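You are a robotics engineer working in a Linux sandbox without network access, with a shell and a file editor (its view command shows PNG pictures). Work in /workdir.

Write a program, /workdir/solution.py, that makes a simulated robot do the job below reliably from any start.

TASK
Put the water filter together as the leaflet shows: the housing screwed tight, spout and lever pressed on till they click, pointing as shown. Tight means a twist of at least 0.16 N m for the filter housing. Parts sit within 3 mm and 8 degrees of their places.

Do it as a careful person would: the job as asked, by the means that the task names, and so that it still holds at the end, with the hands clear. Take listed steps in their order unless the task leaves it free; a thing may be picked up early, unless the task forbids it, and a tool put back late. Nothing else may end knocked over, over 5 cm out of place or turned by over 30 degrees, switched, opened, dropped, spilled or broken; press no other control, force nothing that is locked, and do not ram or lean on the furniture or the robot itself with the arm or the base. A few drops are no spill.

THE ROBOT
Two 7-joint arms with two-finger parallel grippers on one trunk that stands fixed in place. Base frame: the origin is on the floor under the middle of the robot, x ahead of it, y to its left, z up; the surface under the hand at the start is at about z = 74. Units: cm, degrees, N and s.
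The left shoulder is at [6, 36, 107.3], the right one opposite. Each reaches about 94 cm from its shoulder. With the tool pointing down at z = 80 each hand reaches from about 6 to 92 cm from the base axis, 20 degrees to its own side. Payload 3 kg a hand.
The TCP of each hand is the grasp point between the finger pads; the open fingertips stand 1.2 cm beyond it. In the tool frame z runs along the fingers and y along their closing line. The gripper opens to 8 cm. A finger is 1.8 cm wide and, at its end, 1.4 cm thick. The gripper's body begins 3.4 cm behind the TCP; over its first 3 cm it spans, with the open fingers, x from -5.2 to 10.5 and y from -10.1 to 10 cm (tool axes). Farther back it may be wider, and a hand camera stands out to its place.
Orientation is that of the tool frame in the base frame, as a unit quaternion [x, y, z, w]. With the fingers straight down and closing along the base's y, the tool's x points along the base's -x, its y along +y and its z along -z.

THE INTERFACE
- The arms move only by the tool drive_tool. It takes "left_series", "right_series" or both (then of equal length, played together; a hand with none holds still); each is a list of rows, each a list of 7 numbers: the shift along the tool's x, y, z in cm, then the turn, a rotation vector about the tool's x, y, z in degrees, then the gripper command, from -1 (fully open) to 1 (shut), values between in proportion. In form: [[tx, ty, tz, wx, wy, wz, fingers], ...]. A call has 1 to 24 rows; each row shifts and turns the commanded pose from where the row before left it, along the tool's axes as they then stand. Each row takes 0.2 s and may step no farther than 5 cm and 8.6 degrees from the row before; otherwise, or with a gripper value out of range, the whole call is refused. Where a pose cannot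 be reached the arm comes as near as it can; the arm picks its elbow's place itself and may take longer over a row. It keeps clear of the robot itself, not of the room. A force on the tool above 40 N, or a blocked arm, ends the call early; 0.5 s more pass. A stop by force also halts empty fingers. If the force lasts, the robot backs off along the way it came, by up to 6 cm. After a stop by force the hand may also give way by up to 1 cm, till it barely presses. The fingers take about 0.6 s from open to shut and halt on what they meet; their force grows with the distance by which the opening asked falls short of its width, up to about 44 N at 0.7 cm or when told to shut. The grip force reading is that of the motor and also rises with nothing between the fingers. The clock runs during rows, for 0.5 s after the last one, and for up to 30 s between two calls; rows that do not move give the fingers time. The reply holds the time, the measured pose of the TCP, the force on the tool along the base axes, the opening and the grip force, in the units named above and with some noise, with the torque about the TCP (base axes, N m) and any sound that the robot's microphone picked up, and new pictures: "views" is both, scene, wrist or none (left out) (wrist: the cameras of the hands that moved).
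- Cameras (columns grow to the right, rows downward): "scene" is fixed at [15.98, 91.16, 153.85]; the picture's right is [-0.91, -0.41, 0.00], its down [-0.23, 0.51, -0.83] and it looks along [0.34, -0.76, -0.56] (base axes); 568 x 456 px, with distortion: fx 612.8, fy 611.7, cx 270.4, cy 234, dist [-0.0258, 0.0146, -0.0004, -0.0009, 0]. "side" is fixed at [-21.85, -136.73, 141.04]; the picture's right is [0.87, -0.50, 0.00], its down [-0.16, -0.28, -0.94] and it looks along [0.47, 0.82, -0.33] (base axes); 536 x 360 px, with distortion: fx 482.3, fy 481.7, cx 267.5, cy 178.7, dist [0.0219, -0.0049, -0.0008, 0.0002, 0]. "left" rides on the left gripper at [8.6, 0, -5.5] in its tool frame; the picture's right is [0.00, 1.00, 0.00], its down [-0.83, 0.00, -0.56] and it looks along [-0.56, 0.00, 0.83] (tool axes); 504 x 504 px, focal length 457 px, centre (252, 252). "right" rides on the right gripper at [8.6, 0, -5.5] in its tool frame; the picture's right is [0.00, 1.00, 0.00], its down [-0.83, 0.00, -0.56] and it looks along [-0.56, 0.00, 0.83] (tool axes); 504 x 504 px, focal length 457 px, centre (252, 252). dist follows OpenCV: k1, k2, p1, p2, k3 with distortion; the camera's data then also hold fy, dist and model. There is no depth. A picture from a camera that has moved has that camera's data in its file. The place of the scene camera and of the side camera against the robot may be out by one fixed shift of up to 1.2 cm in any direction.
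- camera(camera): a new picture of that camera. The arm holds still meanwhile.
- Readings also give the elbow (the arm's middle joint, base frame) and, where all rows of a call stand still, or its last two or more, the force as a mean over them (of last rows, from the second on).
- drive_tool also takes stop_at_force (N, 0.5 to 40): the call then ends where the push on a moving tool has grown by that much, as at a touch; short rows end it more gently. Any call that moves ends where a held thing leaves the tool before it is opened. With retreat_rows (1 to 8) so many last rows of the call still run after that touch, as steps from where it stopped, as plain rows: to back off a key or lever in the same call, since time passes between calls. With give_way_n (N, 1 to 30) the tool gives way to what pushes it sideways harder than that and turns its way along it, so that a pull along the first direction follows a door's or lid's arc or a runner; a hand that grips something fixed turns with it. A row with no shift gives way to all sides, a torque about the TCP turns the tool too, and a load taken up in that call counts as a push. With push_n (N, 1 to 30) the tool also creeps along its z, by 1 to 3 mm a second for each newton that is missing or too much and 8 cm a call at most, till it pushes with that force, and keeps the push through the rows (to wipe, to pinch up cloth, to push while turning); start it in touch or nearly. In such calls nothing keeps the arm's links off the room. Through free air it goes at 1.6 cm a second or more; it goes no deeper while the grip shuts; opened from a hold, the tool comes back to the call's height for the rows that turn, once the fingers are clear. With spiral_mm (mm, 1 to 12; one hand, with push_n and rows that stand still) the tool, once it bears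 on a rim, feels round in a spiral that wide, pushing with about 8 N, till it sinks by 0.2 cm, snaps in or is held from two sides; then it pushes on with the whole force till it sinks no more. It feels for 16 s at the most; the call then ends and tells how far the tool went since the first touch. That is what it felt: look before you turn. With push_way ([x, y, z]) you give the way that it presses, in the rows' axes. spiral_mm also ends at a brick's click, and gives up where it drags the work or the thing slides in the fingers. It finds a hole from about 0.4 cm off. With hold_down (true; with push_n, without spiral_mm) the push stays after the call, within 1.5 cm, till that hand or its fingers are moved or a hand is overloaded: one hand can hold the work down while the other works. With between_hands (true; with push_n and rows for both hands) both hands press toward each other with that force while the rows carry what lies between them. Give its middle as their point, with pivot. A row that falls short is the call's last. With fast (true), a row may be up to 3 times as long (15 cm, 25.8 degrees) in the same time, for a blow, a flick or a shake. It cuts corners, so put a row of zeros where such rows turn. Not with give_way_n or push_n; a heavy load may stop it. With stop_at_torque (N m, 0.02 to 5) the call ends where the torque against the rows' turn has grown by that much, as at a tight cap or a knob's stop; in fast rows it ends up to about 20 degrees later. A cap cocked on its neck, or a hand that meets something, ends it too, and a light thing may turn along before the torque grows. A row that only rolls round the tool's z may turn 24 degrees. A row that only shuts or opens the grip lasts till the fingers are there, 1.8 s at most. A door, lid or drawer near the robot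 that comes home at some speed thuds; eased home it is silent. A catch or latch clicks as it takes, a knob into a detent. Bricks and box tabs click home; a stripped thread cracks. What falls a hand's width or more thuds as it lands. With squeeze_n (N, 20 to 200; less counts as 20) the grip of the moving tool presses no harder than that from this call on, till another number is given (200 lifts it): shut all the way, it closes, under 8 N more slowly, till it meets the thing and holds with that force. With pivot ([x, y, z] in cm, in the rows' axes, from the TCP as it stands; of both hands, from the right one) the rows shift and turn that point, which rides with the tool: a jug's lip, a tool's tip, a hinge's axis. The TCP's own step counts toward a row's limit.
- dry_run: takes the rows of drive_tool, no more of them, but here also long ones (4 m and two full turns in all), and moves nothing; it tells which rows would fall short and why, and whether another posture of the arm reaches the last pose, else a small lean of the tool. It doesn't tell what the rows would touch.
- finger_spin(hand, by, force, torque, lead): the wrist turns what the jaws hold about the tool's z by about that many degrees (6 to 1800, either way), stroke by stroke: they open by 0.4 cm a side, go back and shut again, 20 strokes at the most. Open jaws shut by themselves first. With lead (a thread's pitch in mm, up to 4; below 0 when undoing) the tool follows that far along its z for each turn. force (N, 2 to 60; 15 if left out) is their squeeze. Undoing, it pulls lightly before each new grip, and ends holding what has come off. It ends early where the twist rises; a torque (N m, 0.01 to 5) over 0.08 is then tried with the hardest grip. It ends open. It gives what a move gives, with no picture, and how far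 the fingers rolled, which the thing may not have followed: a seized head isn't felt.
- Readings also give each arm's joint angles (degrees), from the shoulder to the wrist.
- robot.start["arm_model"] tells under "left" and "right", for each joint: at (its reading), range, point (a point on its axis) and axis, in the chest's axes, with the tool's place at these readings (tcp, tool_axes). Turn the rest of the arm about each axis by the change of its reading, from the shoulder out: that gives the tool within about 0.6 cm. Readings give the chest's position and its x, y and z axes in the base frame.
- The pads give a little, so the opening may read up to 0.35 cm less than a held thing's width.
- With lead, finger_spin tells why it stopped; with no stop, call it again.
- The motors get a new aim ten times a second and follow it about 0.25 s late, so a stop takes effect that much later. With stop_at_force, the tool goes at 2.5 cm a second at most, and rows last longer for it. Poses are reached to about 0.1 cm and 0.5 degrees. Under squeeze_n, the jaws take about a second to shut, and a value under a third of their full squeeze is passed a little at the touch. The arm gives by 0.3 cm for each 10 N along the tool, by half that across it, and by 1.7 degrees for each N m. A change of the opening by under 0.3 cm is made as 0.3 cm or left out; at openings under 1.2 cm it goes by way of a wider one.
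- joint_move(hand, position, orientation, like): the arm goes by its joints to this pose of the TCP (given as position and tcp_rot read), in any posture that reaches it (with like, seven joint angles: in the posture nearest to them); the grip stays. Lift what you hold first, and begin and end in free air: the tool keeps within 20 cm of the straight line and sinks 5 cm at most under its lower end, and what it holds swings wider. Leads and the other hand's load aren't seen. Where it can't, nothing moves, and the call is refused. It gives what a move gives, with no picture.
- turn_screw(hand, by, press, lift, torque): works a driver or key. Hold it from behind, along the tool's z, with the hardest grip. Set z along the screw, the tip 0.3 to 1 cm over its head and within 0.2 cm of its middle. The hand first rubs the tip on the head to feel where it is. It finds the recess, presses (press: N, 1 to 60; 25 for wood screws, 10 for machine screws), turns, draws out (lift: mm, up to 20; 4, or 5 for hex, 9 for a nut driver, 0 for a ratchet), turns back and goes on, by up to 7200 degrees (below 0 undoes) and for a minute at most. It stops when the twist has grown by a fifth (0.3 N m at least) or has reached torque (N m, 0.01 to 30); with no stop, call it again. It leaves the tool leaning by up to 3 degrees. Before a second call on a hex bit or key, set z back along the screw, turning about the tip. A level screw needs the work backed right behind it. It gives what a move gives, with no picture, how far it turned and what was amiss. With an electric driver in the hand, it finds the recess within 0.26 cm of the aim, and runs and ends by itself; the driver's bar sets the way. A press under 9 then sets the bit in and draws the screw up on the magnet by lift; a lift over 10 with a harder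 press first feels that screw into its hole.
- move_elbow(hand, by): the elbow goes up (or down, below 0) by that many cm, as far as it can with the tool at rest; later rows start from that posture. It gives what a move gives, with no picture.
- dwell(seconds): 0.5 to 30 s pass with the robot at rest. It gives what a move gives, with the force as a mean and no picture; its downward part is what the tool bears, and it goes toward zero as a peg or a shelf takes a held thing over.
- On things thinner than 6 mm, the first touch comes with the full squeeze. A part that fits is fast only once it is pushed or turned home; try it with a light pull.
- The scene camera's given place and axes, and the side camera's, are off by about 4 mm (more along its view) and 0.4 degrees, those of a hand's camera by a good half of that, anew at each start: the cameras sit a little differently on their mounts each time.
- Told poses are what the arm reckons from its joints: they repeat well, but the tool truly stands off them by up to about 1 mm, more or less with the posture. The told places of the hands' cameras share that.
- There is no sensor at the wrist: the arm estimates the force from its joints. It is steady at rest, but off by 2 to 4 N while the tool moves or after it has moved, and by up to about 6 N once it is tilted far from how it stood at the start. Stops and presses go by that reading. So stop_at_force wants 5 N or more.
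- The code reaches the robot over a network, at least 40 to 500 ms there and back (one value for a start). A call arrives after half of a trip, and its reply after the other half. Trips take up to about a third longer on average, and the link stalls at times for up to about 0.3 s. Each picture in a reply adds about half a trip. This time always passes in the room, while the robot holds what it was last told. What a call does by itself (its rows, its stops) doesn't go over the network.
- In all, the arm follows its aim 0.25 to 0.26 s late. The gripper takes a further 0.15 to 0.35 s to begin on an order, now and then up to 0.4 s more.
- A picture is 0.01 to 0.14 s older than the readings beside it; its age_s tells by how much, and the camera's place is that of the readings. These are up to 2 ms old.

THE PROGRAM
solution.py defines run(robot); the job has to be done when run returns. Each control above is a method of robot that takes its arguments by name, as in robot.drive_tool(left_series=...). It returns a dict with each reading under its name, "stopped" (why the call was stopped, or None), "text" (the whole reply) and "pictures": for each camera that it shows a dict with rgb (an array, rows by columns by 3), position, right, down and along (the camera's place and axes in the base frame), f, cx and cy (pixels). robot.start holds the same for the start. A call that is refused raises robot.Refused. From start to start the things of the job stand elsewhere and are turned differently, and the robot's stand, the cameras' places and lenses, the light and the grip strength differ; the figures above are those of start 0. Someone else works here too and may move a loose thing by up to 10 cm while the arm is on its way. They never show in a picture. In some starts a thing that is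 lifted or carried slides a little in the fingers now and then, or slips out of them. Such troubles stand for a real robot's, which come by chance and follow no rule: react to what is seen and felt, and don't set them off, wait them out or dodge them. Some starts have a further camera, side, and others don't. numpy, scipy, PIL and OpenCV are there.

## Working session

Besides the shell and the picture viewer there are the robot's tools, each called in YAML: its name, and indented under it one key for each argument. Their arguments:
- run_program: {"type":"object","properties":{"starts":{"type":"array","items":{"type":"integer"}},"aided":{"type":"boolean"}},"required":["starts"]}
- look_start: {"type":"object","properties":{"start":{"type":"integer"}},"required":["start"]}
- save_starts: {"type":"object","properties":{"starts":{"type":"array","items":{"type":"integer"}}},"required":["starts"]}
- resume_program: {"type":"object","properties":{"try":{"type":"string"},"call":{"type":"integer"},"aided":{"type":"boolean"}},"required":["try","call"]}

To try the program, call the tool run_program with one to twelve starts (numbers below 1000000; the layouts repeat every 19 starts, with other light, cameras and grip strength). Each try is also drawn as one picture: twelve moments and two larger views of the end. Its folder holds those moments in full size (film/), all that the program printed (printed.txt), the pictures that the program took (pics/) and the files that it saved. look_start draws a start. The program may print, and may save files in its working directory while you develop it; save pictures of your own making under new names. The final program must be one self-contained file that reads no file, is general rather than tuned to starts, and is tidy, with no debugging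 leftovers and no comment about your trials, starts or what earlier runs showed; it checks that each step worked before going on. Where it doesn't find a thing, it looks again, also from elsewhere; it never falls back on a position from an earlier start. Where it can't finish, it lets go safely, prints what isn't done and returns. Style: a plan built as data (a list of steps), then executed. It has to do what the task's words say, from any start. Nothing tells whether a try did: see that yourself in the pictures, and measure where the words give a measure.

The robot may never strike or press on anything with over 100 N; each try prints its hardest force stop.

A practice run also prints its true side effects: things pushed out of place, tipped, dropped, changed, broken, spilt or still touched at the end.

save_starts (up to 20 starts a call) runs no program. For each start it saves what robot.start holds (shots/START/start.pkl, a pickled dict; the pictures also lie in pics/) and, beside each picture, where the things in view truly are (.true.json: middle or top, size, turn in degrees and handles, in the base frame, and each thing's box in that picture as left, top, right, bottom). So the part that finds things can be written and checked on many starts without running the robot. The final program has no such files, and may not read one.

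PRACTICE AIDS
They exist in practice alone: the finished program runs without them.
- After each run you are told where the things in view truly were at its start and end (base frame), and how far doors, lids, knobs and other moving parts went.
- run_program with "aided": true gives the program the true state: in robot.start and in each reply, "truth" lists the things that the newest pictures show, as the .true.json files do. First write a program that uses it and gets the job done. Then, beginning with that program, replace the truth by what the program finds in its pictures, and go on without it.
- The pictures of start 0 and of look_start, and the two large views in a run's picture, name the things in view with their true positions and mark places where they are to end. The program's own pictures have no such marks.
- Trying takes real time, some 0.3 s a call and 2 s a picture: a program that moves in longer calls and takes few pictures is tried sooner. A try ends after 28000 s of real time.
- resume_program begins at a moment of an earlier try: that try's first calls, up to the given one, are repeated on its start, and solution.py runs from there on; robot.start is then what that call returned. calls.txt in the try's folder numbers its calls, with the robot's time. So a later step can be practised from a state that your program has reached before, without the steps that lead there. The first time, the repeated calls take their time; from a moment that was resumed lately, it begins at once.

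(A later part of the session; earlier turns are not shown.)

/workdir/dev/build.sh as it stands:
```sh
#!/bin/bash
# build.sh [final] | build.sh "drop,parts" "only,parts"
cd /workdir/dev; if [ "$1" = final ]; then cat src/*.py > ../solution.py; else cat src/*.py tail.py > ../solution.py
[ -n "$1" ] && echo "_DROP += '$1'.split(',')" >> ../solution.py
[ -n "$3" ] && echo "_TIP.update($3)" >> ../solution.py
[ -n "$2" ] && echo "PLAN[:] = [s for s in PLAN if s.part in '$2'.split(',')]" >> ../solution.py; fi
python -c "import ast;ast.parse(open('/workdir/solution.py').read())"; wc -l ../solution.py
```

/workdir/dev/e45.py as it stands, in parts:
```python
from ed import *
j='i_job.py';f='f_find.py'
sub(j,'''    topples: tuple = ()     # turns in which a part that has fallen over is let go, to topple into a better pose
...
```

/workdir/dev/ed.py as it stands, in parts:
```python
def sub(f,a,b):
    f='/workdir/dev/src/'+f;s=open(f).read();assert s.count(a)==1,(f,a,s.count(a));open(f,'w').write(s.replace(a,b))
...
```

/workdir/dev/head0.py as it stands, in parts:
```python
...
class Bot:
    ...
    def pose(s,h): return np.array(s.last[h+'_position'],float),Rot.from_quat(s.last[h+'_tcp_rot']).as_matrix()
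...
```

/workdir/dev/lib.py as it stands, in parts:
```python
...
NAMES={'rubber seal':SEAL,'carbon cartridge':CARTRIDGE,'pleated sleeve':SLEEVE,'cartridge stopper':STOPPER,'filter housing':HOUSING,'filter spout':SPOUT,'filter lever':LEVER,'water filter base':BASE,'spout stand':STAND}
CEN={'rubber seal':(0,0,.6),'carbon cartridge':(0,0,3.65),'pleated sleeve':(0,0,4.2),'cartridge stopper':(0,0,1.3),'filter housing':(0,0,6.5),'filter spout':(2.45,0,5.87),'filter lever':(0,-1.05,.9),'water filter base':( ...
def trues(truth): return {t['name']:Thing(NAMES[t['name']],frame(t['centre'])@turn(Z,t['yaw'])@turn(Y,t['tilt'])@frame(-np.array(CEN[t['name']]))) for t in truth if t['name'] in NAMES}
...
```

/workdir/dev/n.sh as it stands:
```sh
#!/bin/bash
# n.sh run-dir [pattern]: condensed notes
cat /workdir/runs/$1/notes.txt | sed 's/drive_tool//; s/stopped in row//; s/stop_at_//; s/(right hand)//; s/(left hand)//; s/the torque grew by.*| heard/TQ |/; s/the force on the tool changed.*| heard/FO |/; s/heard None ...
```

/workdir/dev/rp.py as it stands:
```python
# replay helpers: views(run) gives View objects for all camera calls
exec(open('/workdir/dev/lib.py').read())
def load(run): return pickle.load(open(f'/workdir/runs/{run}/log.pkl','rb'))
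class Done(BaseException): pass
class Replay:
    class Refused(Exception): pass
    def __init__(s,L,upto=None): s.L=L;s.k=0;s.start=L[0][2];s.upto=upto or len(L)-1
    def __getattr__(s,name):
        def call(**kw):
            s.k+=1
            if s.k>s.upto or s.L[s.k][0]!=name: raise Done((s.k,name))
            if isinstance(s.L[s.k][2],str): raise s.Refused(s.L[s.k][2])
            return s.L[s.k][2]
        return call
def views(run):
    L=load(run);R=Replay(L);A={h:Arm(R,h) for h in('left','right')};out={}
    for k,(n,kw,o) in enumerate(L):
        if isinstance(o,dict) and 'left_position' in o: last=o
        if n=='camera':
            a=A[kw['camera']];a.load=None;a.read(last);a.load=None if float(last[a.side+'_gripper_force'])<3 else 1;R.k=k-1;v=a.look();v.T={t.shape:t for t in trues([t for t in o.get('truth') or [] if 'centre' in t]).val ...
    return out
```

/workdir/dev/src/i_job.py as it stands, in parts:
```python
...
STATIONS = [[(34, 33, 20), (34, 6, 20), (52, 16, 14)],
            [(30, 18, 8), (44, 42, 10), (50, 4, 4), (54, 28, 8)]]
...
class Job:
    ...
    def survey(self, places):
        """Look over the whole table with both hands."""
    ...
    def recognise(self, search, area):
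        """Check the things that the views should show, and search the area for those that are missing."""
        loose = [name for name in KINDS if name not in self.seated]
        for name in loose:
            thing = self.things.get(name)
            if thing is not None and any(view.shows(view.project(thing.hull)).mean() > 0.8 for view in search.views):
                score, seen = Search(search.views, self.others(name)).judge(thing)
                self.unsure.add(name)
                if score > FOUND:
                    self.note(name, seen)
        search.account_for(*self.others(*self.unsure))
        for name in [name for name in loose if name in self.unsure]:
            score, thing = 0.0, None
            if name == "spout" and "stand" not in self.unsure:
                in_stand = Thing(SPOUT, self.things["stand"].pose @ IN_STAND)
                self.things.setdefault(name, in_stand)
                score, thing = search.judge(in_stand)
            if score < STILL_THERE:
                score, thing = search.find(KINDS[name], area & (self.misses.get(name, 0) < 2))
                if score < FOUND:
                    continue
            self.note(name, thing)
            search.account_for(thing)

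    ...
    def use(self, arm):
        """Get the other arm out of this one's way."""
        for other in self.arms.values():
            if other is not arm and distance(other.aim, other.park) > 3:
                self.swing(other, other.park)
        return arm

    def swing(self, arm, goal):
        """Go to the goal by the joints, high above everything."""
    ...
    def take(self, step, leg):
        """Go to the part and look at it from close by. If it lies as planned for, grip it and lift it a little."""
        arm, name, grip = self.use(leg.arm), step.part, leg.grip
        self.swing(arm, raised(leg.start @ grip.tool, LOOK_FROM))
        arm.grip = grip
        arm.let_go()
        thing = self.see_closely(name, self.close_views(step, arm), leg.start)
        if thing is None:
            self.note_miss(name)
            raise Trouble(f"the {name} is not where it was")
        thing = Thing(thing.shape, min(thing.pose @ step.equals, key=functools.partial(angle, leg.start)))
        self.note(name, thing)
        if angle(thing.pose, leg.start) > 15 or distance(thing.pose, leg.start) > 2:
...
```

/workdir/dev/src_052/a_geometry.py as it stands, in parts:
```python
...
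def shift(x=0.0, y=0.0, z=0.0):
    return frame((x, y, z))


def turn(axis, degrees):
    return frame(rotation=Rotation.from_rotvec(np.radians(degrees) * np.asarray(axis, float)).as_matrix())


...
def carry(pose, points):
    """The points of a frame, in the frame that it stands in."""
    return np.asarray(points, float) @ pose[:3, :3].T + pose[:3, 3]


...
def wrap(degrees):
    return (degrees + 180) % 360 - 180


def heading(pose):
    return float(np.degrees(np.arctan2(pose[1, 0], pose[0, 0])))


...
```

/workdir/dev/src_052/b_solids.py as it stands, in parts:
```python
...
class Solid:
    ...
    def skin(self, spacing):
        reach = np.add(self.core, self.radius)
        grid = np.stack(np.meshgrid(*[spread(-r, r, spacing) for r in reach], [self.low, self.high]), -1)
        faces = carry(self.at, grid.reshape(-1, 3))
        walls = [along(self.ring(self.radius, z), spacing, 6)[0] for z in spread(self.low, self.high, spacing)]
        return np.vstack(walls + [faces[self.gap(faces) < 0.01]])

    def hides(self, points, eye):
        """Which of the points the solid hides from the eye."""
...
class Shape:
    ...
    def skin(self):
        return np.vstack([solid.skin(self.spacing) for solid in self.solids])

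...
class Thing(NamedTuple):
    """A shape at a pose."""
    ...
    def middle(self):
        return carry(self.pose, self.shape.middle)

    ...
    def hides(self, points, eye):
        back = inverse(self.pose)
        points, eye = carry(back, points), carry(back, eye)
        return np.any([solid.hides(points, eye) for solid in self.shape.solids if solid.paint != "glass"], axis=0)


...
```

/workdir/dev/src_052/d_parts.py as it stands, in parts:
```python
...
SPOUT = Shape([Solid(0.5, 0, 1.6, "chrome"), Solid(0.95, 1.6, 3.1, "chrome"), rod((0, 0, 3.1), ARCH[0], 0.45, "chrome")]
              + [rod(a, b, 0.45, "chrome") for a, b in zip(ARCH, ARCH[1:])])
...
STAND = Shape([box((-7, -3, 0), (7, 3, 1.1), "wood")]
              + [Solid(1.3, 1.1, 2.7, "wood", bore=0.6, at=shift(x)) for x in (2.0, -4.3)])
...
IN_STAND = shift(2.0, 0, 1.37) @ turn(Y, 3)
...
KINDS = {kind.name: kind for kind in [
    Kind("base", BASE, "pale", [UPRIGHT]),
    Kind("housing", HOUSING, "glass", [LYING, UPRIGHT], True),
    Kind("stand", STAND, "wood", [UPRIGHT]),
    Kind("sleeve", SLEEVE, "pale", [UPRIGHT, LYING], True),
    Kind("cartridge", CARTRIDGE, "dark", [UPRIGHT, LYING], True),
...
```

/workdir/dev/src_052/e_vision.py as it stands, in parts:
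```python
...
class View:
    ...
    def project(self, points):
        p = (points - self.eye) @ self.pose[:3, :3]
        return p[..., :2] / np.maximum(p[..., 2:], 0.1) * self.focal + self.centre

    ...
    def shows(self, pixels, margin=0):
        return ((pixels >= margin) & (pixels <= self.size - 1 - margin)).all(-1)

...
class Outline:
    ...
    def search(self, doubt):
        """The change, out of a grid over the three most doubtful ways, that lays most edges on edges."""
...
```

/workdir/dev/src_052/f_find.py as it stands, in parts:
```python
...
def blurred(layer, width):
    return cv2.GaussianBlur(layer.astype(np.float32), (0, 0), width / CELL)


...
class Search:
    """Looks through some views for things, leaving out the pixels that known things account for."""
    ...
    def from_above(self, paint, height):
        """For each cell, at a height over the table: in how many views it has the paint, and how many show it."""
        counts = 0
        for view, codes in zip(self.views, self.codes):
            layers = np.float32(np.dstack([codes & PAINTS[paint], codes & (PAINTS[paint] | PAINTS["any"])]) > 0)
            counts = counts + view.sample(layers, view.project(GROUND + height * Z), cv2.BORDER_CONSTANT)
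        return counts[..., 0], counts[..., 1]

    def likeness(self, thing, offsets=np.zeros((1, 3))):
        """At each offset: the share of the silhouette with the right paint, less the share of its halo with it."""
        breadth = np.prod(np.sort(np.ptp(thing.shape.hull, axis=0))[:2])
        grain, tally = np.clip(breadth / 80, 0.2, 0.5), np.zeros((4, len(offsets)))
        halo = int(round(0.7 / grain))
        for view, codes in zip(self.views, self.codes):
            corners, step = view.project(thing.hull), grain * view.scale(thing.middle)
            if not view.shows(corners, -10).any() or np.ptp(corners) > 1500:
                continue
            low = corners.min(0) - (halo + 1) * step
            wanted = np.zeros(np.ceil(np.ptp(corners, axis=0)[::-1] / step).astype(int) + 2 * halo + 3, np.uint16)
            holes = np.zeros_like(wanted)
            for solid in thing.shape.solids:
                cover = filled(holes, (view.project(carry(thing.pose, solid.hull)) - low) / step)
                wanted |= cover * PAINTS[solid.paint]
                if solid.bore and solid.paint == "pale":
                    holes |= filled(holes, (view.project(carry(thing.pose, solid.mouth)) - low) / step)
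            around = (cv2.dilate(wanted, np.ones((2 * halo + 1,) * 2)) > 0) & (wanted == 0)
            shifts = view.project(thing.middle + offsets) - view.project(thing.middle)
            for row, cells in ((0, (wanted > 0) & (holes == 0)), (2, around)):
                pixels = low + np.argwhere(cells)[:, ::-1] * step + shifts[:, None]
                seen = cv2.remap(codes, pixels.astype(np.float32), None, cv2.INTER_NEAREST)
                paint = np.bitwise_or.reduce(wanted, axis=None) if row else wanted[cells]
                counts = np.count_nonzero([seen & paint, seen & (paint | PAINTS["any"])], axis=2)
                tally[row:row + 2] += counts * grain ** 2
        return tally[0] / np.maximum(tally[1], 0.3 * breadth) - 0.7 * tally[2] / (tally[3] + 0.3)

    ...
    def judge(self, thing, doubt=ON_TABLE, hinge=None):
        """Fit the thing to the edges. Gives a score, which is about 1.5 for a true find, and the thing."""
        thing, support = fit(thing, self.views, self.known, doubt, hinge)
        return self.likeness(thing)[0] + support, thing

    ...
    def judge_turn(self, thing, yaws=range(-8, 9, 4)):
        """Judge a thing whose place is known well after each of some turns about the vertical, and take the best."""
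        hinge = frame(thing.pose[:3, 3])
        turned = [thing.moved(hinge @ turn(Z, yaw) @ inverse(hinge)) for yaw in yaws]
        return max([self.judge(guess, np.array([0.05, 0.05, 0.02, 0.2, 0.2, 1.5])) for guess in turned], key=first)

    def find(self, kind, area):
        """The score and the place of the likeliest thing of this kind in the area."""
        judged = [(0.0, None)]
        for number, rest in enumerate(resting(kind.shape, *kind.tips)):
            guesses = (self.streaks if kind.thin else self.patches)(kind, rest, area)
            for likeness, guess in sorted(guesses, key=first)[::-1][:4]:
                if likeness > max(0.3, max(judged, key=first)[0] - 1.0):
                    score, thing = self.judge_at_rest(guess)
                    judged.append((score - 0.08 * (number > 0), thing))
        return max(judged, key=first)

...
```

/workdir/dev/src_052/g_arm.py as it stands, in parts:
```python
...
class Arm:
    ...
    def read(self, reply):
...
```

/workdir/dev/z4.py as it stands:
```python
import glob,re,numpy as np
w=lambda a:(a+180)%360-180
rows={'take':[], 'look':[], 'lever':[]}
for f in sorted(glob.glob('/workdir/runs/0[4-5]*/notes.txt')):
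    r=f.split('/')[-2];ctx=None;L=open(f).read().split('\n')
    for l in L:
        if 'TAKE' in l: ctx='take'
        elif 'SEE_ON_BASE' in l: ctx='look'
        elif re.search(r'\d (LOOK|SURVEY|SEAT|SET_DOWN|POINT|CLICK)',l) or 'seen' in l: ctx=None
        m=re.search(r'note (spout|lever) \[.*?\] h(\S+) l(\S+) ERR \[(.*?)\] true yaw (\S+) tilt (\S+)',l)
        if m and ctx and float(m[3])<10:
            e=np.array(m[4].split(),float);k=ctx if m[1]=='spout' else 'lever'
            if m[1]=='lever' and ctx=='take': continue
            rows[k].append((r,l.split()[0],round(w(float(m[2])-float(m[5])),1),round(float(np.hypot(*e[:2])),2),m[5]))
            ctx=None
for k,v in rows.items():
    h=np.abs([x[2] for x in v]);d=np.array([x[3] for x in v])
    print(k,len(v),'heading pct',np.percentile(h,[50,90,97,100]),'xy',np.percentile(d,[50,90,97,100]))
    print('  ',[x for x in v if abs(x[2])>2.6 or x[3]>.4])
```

```bash
cd /workdir/dev; sed -i 's#0\[4-5\]\*/notes#053*/notes#' z4.py; sed -i 's/^for k,v in rows.items():/for k,v in rows.items():\n    if not v: continue/' z4.py; python z4.py; for r in 153 146 145; do ./n.sh 053_start$r 'note spout|load spout|TAKE|SEE_ON' 150 | tail -11; done
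cat > z5.py <<'E'
# robustness of the close fits to the starting guess: 1 view vs 3 views
exec(open('/workdir/dev/rp.py').read())
rng=np.random.default_rng(0);out={}
class J0: pass
for r in sorted(glob.glob('/workdir/runs/053*'))[int(sys.argv[1])::2]:
    r=os.path.basename(r);V=views(r);ks=[k for k in V if k>16 and not V[k].w<1.5];groups=[]
    for k in ks:
        if groups and k-groups[-1][-1]<=2: groups[-1].append(k)
        else: groups.append([k])
    for gi,g in enumerate(groups):
        T=V[g[0]].T;t=T[SPOUT]
        if gi==0: t=Thing(SPOUT,T[STAND].pose@IN_STAND)
        for nm,vs in(('one',[V[g[0]]]),('left',[V[g[1]]]),('three',[V[k] for k in g])):
            for _ in range(3):
                if gi==0:
                    guess=Thing(SPOUT,shift(*rng.normal(0,.25,2))@t.pose@turn(Z,rng.normal(0,2)));s=Search(vs,[T[STAND]])
                    sc,th=s.judge(guess,np.array([0.3,0.3,0.02,0.2,0.2,3.0]))
                else:
                    guess=Thing(SPOUT,shift(*rng.normal(0,.06,2))@t.pose@turn(Z,rng.normal(0,4)));s=Search(vs,[])
                    sc,th=s.judge(guess,np.array([0.08,0.08,0.15,0.5,0.5,3.0]))
                sc,th=s.judge_turn(th)
                out.setdefault((min(gi,1),nm),[]).append((abs(wrap(heading(th.pose)-heading(t.pose))),np.linalg.norm((th.middle-t.middle)[:2]),sc))
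for k,v in sorted(out.items()):
    v=np.array(v);print(k,len(v),'head',np.percentile(v[:,0],[50,90,100]).round(1),'xy',np.percentile(v[:,1],[50,90,100]).round(2),'score',np.percentile(v[:,2],[0,10,50]).round(2))
E
python z5.py 0 > o1.txt & python z5.py 1 > o2.txt; wait; cat o1.txt o2.txt
```

```text
take 8 heading pct [0.1   0.49  0.637 0.7  ] xy [0.085  0.123  0.1279 0.13  ]
   []
look 16 heading pct [0.35  1.25  1.465 1.6  ] xy [0.075 0.135 0.14  0.14 ]
   []
 15   21.8 TAKE spout left tilt 0 worth 5.9
 25   58.1   note spout [ 37.26 -26.06  81.09] h-89.0 l3.0 ERR [ 0.06  0.04 -0.01] Y -89.0 tilt 3 sup 0.58 score 1.04
 30   67.3   load spout [ 37.29 -25.86  83.41] h-89.0 l0.4 ERR [0.09 0.04 0.01] Y -90.0 tilt 1 sup 1.08 w 0.88 inhand [-0.06 -0.05  8.7 ]
 32   72.5   load spout [51.26 -2.03 89.41] h-114.6 l0.5 ERR [0.06 0.07 0.01] Y -116.0 tilt 0 sup 1.30 w 0.88 inhand [-0.07 -0.04  8.7 ]
 35   77.1   load spout [51.18 -2.23 85.05] h-114.6 l0.3 ERR [0.08 0.07 0.05] Y -116.0 tilt 0 sup 1.26 w 0.88 inhand [-0.07 -0.03  8.7 ]
 37   81.6   note spout [51.21 -2.22 83.21] h-114.9 l0.0 ERR [ 0.11  0.08 -1.79] Y -116.0 tilt 0 sup 0.59 score 1.04
 45   88.7 SEE_ON_BASE
 45   88.7   note spout [51.17 -2.21 83.07] h-115.8 l0.2 ERR [ 0.07  0.09 -0.13] Y -116.0 tilt 0 sup 0.65 score 1.13
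 50   99.5   note spout [51.2  -2.19 82.96] h-115.0 l0.0 ERR [ 0.1   0.11 -0.24] Y -116.0 tilt 0 sup 0.65 score 1.13
 58  106.7 SEE_ON_BASE
 58  106.7   note spout [51.15 -2.19 82.94] h-115.9 l0.2 ERR [ 0.05  0.11 -0.06] Y -116.0 tilt 0 sup 0.66 score 1.16
 16   23.1 TAKE spout right tilt 6 worth 4.1
 25   61.8   note spout [35.11 -9.22 81.08] h-112.7 l3.0 ERR [-0.09 -0.02 -0.02] Y -112.0 tilt 3 sup 0.60 score 0.98
 30   71.1   load spout [35.21 -8.96 83.36] h-112.4 l0.3 ERR [ 0.01 -0.06 -0.04] Y -112.0 tilt 0 sup 1.17 w 0.9 inhand [0.91 0.01 8.65]
 33   79.9   load spout [55.88  8.75 89.39] h85.7 l0.2 ERR [-0.02 -0.05 -0.01] Y 86.0 tilt 1 sup 1.14 w 0.9 inhand [0.91 0.   8.65]
 36   84.5   load spout [55.54  8.86 85.02] h85.7 l0.3 ERR [-0.06 -0.04  0.02] Y 86.0 tilt 0 sup 1.08 w 0.9 inhand [0.91 0.01 8.65]
 38   89.1   note spout [55.58  8.91 83.21] h85.1 l0.0 ERR [-0.02  0.01 -1.79] Y 86.0 tilt 0 sup 0.55 score 1.05
 46   96.8 SEE_ON_BASE
 46   96.8   note spout [55.66  8.95 83.12] h84.5 l0.2 ERR [-0.04  0.05 -0.08] Y 85.0 tilt 0 sup 0.59 score 1.02
 51  108.1   note spout [55.62  8.94 82.96] h85.1 l0.0 ERR [-0.08  0.04 -0.24] Y 85.0 tilt 0 sup 0.59 score 1.02
 59  115.6 SEE_ON_BASE
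 59  115.6   note spout [55.67  8.97 82.92] h84.3 l0.3 ERR [-0.03  0.07 -0.08] Y 85.0 tilt 0 sup 0.61 score 1.05
 16   21.9 TAKE spout left tilt 0 worth 5.3
 26   61.5   note spout [ 39.03 -26.52  81.08] h-120.9 l3.1 ERR [ 0.03 -0.12 -0.02] Y -121.0 tilt 3 sup 0.55 score 1.11
 31   71.0   load spout [ 39.12 -26.23  83.49] h-121.4 l0.2 ERR [ 0.02 -0.03 -0.01] Y -121.0 tilt 1 sup 1.06 w 0.88 inhand [0.01 0.01 8.7 ]
 33   78.1   load spout [65.02  3.58 89.37] h2.4 l0.2 ERR [ 0.02 -0.02  0.07] Y 3.0 tilt 1 sup 0.81 w 0.88 inhand [0.01 0.01 8.7 ]
 36   83.0   load spout [65.02  3.45 85.14] h2.3 l0.2 ERR [ 0.02 -0.05  0.04] Y 3.0 tilt 0 sup 0.83 w 0.88 inhand [0.   0.01 8.7 ]
 38   87.6   note spout [65.04  3.45 83.22] h2.3 l0.0 ERR [ 0.04 -0.05 -1.88] Y 3.0 tilt 0 sup 0.56 score 0.72
 46   95.4 SEE_ON_BASE
 46   95.4   note spout [65.    3.44 83.15] h2.0 l0.1 ERR [ 0.   -0.06 -0.05] Y 3.0 tilt 0 sup 0.61 score 0.93
 51  106.7   note spout [65.03  3.44 82.97] h2.3 l0.0 ERR [ 0.03 -0.06 -0.23] Y 3.0 tilt 0 sup 0.61 score 0.93
 59  114.6 SEE_ON_BASE
 59  114.6   note spout [65.02  3.43 83.02] h2.1 l0.0 ERR [ 0.02 -0.07  0.02] Y 2.0 tilt 0 sup 0.60 score 0.92
(0, 'left') 12 head [0.7 2.  4.4] xy [0.08 0.2  0.77] score [1.03 1.2  1.22]
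(0, 'one') 12 head [1.3 2.3 3.4] xy [0.12 0.56 0.63] score [1.02 1.09 1.17]
(0, 'three') 12 head [0.4 0.9 1.6] xy [0.05 0.12 0.12] score [1.19 1.2  1.3 ]
(1, 'left') 24 head [0.2 3.  4.3] xy [0.09 0.12 0.13] score [0.85 0.87 1.12]
(1, 'one') 24 head [0.7 2.1 3.2] xy [0.07 0.12 0.17] score [0.79 0.89 1.21]
(1, 'three') 24 head [0.4 1.1 3.4] xy [0.09 0.12 0.13] score [0.96 0.98 1.22]
(0, 'left') 12 head [1.9 4.8 4.9] xy [0.09 0.12 0.37] score [1.16 1.2  1.22]
(0, 'one') 12 head [0.8 1.8 2.5] xy [0.12 0.14 0.98] score [1.1  1.14 1.24]
(0, 'three') 12 head [0.3 0.4 0.4] xy [0.09 0.12 0.12] score [1.24 1.24 1.28]
(1, 'left') 24 head [ 0.9  2.1 15.8] xy [0.06 0.1  0.3 ] score [0.85 0.86 0.9 ]
(1, 'one') 24 head [0.6 2.5 6.8] xy [0.06 0.12 0.18] score [0.82 0.85 0.9 ]
(1, 'three') 24 head [0.7 1.2 1.8] xy [0.06 0.12 0.13] score [0.93 0.94 0.98]
```

```bash
cd /workdir/dev; cat > e46.py <<'E'
from ed import *
j='i_job.py';f='f_find.py'
sub(f,'''    def likeness(self, thing, offsets''','''    def shows(self, thing):
        """Whether some view shows most of the thing, past the fingers."""
        points = thing.skin[::3]
        clear = [view.shows(view.project(points)) & ~view.in_front[0].hides(points, view.eye) for view in self.views]
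        return np.mean(clear, axis=1).max() > 0.7

    def near_wood(self):
        """The cells near which the bare table shows, as it does round whatever lies on it."""
        return blurred(self.from_above("table", 0)[0] > 0.5, 4) > 0.03

    def likeness(self, thing, offsets''')
sub(f,'''                if likeness > max(0.3, max(judged, key=first)[0] - 1.0):''','''                if likeness > max(0.3, max(judged, key=first)[0] - 1.0) and self.shows(guess):''')
sub(j,'''            if thing is not None and any(view.shows(view.project(thing.hull)).mean() > 0.8 for view in search.views):''','''            if thing is not None and search.shows(thing):''')
sub(j,'''        loose = [name for name in KINDS if name not in self.seated]
''','''        loose, area = [name for name in KINDS if name not in self.seated], area & search.near_wood()
''')
sub(j,'''        arm, name, grip = self.use(leg.arm), step.part, leg.grip
        self.swing(''','''        arm, name, grip = self.use(leg.arm), step.part, leg.grip
        self.unsure.add(name)
        self.swing(''')
E
python e46.py; grep -n "def hides" -A16 src/b_solids.py | head -60
cat > y6.py <<'E'
exec(open('/workdir/dev/rp.py').read())
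k0,n=int(sys.argv[1]),int(sys.argv[2])
runs=[os.path.basename(os.path.dirname(f)) for f in sorted(glob.glob('/workdir/runs/0[3-9]*/log.pkl'))];seen={}
for r in runs: seen[r.split('_')[1]]=r
runs=sys.argv[3:] or sorted(seen.values())[::-1]
C=[];jr=Search.judge_at_rest
def rec(s,t):
    o=jr(s,t);C.append(o);return o
Search.judge_at_rest=rec
for r in runs[k0::n]:
    L=load(r);R=Replay(L);J=Job(R);t0=time.time();C.clear()
    try: J.survey(STATIONS[0])
    except Done as e: print(r,'done',e);continue
    T={}
    for _,_,o in L[:R.k+1]:
        if isinstance(o,dict): T.update({t['name']:t for t in o.get('truth') or [] if 'centre' in t})
    tt={t.shape:t for t in trues(list(T.values())).values()}
    cen=lambda t:carry(t.pose,CEN[next(a for a,b in NAMES.items() if b is t.shape)])
    bad=[(n,J.things[n].middle.round(0).tolist() if n in J.things else None) for n,k in KINDS.items() if n not in J.things or (k.shape in tt and np.linalg.norm(cen(J.things[n])-cen(tt[k.shape]))>1)]
    riv=[]
    for nm,k in KINDS.items():
        c=[(s,t) for s,t in C if t.shape is k.shape]
        if nm not in J.things or not c: continue
        best=max(s for s,t in c);o=[(s,t) for s,t in c if np.linalg.norm(t.middle-J.things[nm].middle)>6]
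        if o and max(o,key=first)[0]>best-.35: s,t=max(o,key=first);riv.append((nm,round(best,2),round(s,2),t.middle.round().tolist()))
        elif best<1.2: riv.append((nm,round(best,2)))
    print(r,len(J.leaflets),'BAD' if bad else '',bad or '',riv or '',flush=True)
E
(timeout 560 python y6.py 0 2 > o1.txt &  timeout 560 python y6.py 1 2 > o2.txt; wait); cat o1.txt o2.txt | wc -l; cat o1.txt o2.txt | grep -E '\[|done' | sed 's/np.float64//g'
```

```text
61:    def hides(self, points, eye):
62-        """Which of the points the solid hides from the eye."""
63-        ways = unit(eye - points)
64-        p, w = carry(self.back, points), ways @ self.back[:3, :3].T + 1e-9
65-        x, y = np.add(self.core, self.radius)
66-        cuts = (np.array([[[-x, -y, self.low]], [[x, y, self.high]]]) - p) / w
67-        enter = np.maximum(cuts.min(0).max(1), 0.1)
68-        leave = np.minimum(cuts.max(0).min(1), np.linalg.norm(eye - points, axis=1))
69-        hit = enter < leave
70-        depths = np.linspace(enter[hit], leave[hit], 16)[..., None]
71-        hit[hit] = self.gap(points[hit] + depths * ways[hit]).min(0) < -0.012
72-        return hit
73-
74-    @functools.cached_property
75-    def rims(self):
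76-        mouths = {(self.bore + self.lead_in - depth, z + way * depth)
77-                  for z, way in ((self.low, 1), (self.high, -1)) for depth in (0, self.lead_in) if self.bore}
--
147:    def hides(self, points, eye):
148-        back = inverse(self.pose)
149-        points, eye = carry(back, points), carry(back, eye)
150-        return np.any([solid.hides(points, eye) for solid in self.shape.solids if solid.paint != "glass"], axis=0)
151-
152-
153-# ---------------------------------------------------------------- the hand
154-
155-CAMERA = shift(8.56, 0, -5.43) @ turn(Y, -34.2) @ turn(Z, 90)
156-PAD_MIDDLE = 0.3
157-
158-PALM = Shape([
159-    box((-2.0, -10.2, -5.5), (2.0, 10.2, -3.4)),
160-    box((-2.5, -10.4, -8.0), (2.5, 10.4, -5.5), corner=1.0),
161-    box((-3.2, -10.6, -12.5), (3.2, 10.6, -8.0), corner=2.5),
162-    box((-5.3, -1.8, -8.3), (-2.0, 1.8, -4.3)),
163-    box((-1.45, -1.35, -2.8), (1.45, 1.35, 0.0), at=CAMERA),
51
052_start149 2   [('sleeve', (1.63), (1.35), [61.0, -58.0, 76.0]), ('seal', (1.37), (1.02), [57.0, -53.0, 75.0])]
051_start144 2   [('sleeve', (1.64), (1.32), [48.0, -54.0, 76.0])]
050_start134 3   [('sleeve', (1.62), (1.3), [48.0, -49.0, 76.0])]
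050_start123 2   [('sleeve', (1.72), (1.46), [50.0, -57.0, 76.0])]
042_start118 2   [('sleeve', (1.62), (1.32), [64.0, -54.0, 76.0])]
052_start150 1   [('sleeve', (1.56), (1.23), [39.0, -24.0, 79.0])]
052_start148 2   [('sleeve', (1.67), (1.39), [60.0, -58.0, 76.0])]
051_start142 2   [('sleeve', (1.75), (1.44), [50.0, -57.0, 76.0])]
050_start131 1   [('sleeve', (1.59), (1.29), [39.0, -24.0, 79.0])]
040_start108 2   [('sleeve', (1.63), (1.43), [55.0, -57.0, 76.0])]
039_start106 2   [('sleeve', (1.67), (1.36), [48.0, -54.0, 76.0])]
038_start104 2   [('sleeve', (1.73), (1.4), [50.0, -57.0, 76.0])]
```

```bash
cd /workdir/dev; python y6.py 0 1 052_start147; ./n.sh 052_start149 . 170 | awk '/TAKE housing/{f=1} /TIGHTEN/{f=0} f' | grep -vE 'note (base|stand|lever|spout)' | head -30; ./build.sh; awk 'length>120' src/*.py
```

```text
052_start147 1   
 99  166.1 TAKE housing right tilt 78 worth 2.9
105  178.4   note housing [ 67.88 -10.68  77.6 ] h163.8 l90.0 ERR [ 0.08 -0.08 -0.  ] Y 168.0 tilt 90 sup 0.29 score 1.09
109  185.7   SLID housing [-0.19  0.77  2.18] tilt 95 z 77.9 w 0.0
109  185.7    *  {} |  3 : the held thing left the tool; the comma |  z 80.56 F [-1.6, -0.7, 4.0] T [0.04, -0.15, -0.02] w 0.0 j7 -121.0 base [58.7, 7.5] 99.0 housing [-2
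109  185.7 TROUBLE in take a part slipped out of the right hand
111  188.7 LOOK_FOR
111  188.7 LOOK_NEAR
116  195.9   note housing [ 69.   -10.52  77.6 ] h-15.1 l90.0 ERR [ 0.3  -0.02 -0.  ] Y 71.0 tilt 90 sup 0.26 score 0.78
116  195.9 TAKE housing left tilt 78 worth 2.4
121  212.2   note housing [ 68.81 -10.42  77.59] h-20.7 l90.0 ERR [ 0.11  0.08 -0.01] Y 71.0 tilt 90 sup 0.07 score 0.52
126  219.4   load housing [ 68.7  -10.3   79.42] h164.5 l88.0 ERR [-0.1  -0.   -0.28] Y 70.0 tilt 90 sup 0.99 w 3.79 inhand [11.81 -0.03  3.63]
126  219.4 SET_DOWN
127  232.9   SLID housing [-0.19  0.02  0.26] tilt 19 z 84.6 w 3.78
129  234.9   load housing [ 66.74 -15.08  82.43] h-90.2 l1.2 ERR [-0.06  0.02 -0.07] Y 98.0 tilt 1 sup 1.05 w 3.78 inhand [11.82 -0.15  3.77]
130  236.7   SLID housing [0.49 0.07 0.19] tilt 1 z 81.3 w 3.78
131  239.1    *  {'force': 5} |  9 : FO  z 86.9 F [-0.5, 0.5, -0.8] T [-0.59, -0.03, -0.09] w 3.78 j7 -134.9 base [58.7, 7.5] 99.0 housing [-23.5  -3.8   6.6] y1 t1
131  239.1   note housing [ 66.84 -15.    80.5 ] h-90.0 l0.0 ERR [ 0.04  0.1  -2.  ] Y 98.0 tilt 1 sup 0.10 score 0.10
133  241.8   SET at lean 0 base [58.7, 7.5] 99.0 housing [-23.4  -3.9   6.5] y1 t0
133  241.8 TAKE housing right tilt 0 worth 6.0
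139  252.4   note housing [ 67.09 -15.    80.5 ] h-164.7 l0.1 ERR [-0.01 -0.1  -0.  ] Y 100.0 tilt 0 sup 0.40 score 1.17
144  259.4   load housing [ 67.1  -14.93  82.64] h-164.5 l0.3 ERR [ 0.   -0.03 -0.06] Y 100.0 tilt 0 sup 1.25 w 3.85 inhand [ 0.08 -0.02 12.5 ]
144  259.4 SEAT
146  263.5   load housing [60.37  4.29 95.51] h-156.5 l0.3 ERR [-0.03 -0.11 -0.09] Y 108.0 tilt 0 sup 1.24 w 3.85 inhand [ 0.05 -0.02 12.5 ]
149  271.3   load housing [60.09  4.25 85.05] h-156.5 l0.3 ERR [ 0.09 -0.05 -0.05] Y 108.0 tilt 0 sup 1.28 w 3.85 inhand [ 0.09 -0.03 12.5 ]
151  275.4   note housing [60.07  4.3  83.9 ] h98.1 l0.0 ERR [ 0.07 -0.   -1.2 ] Y 108.0 tilt 0 sup 0.51 score 0.73
154  278.2 SEE_ON_BASE
154  278.2   note housing [60.05  4.29 83.77] h98.1 l0.1 ERR [ 0.05 -0.11 -0.13] Y 108.0 tilt 0 sup 0.41 score 0.90
154  278.2   seen True
2060 ../solution.py
```

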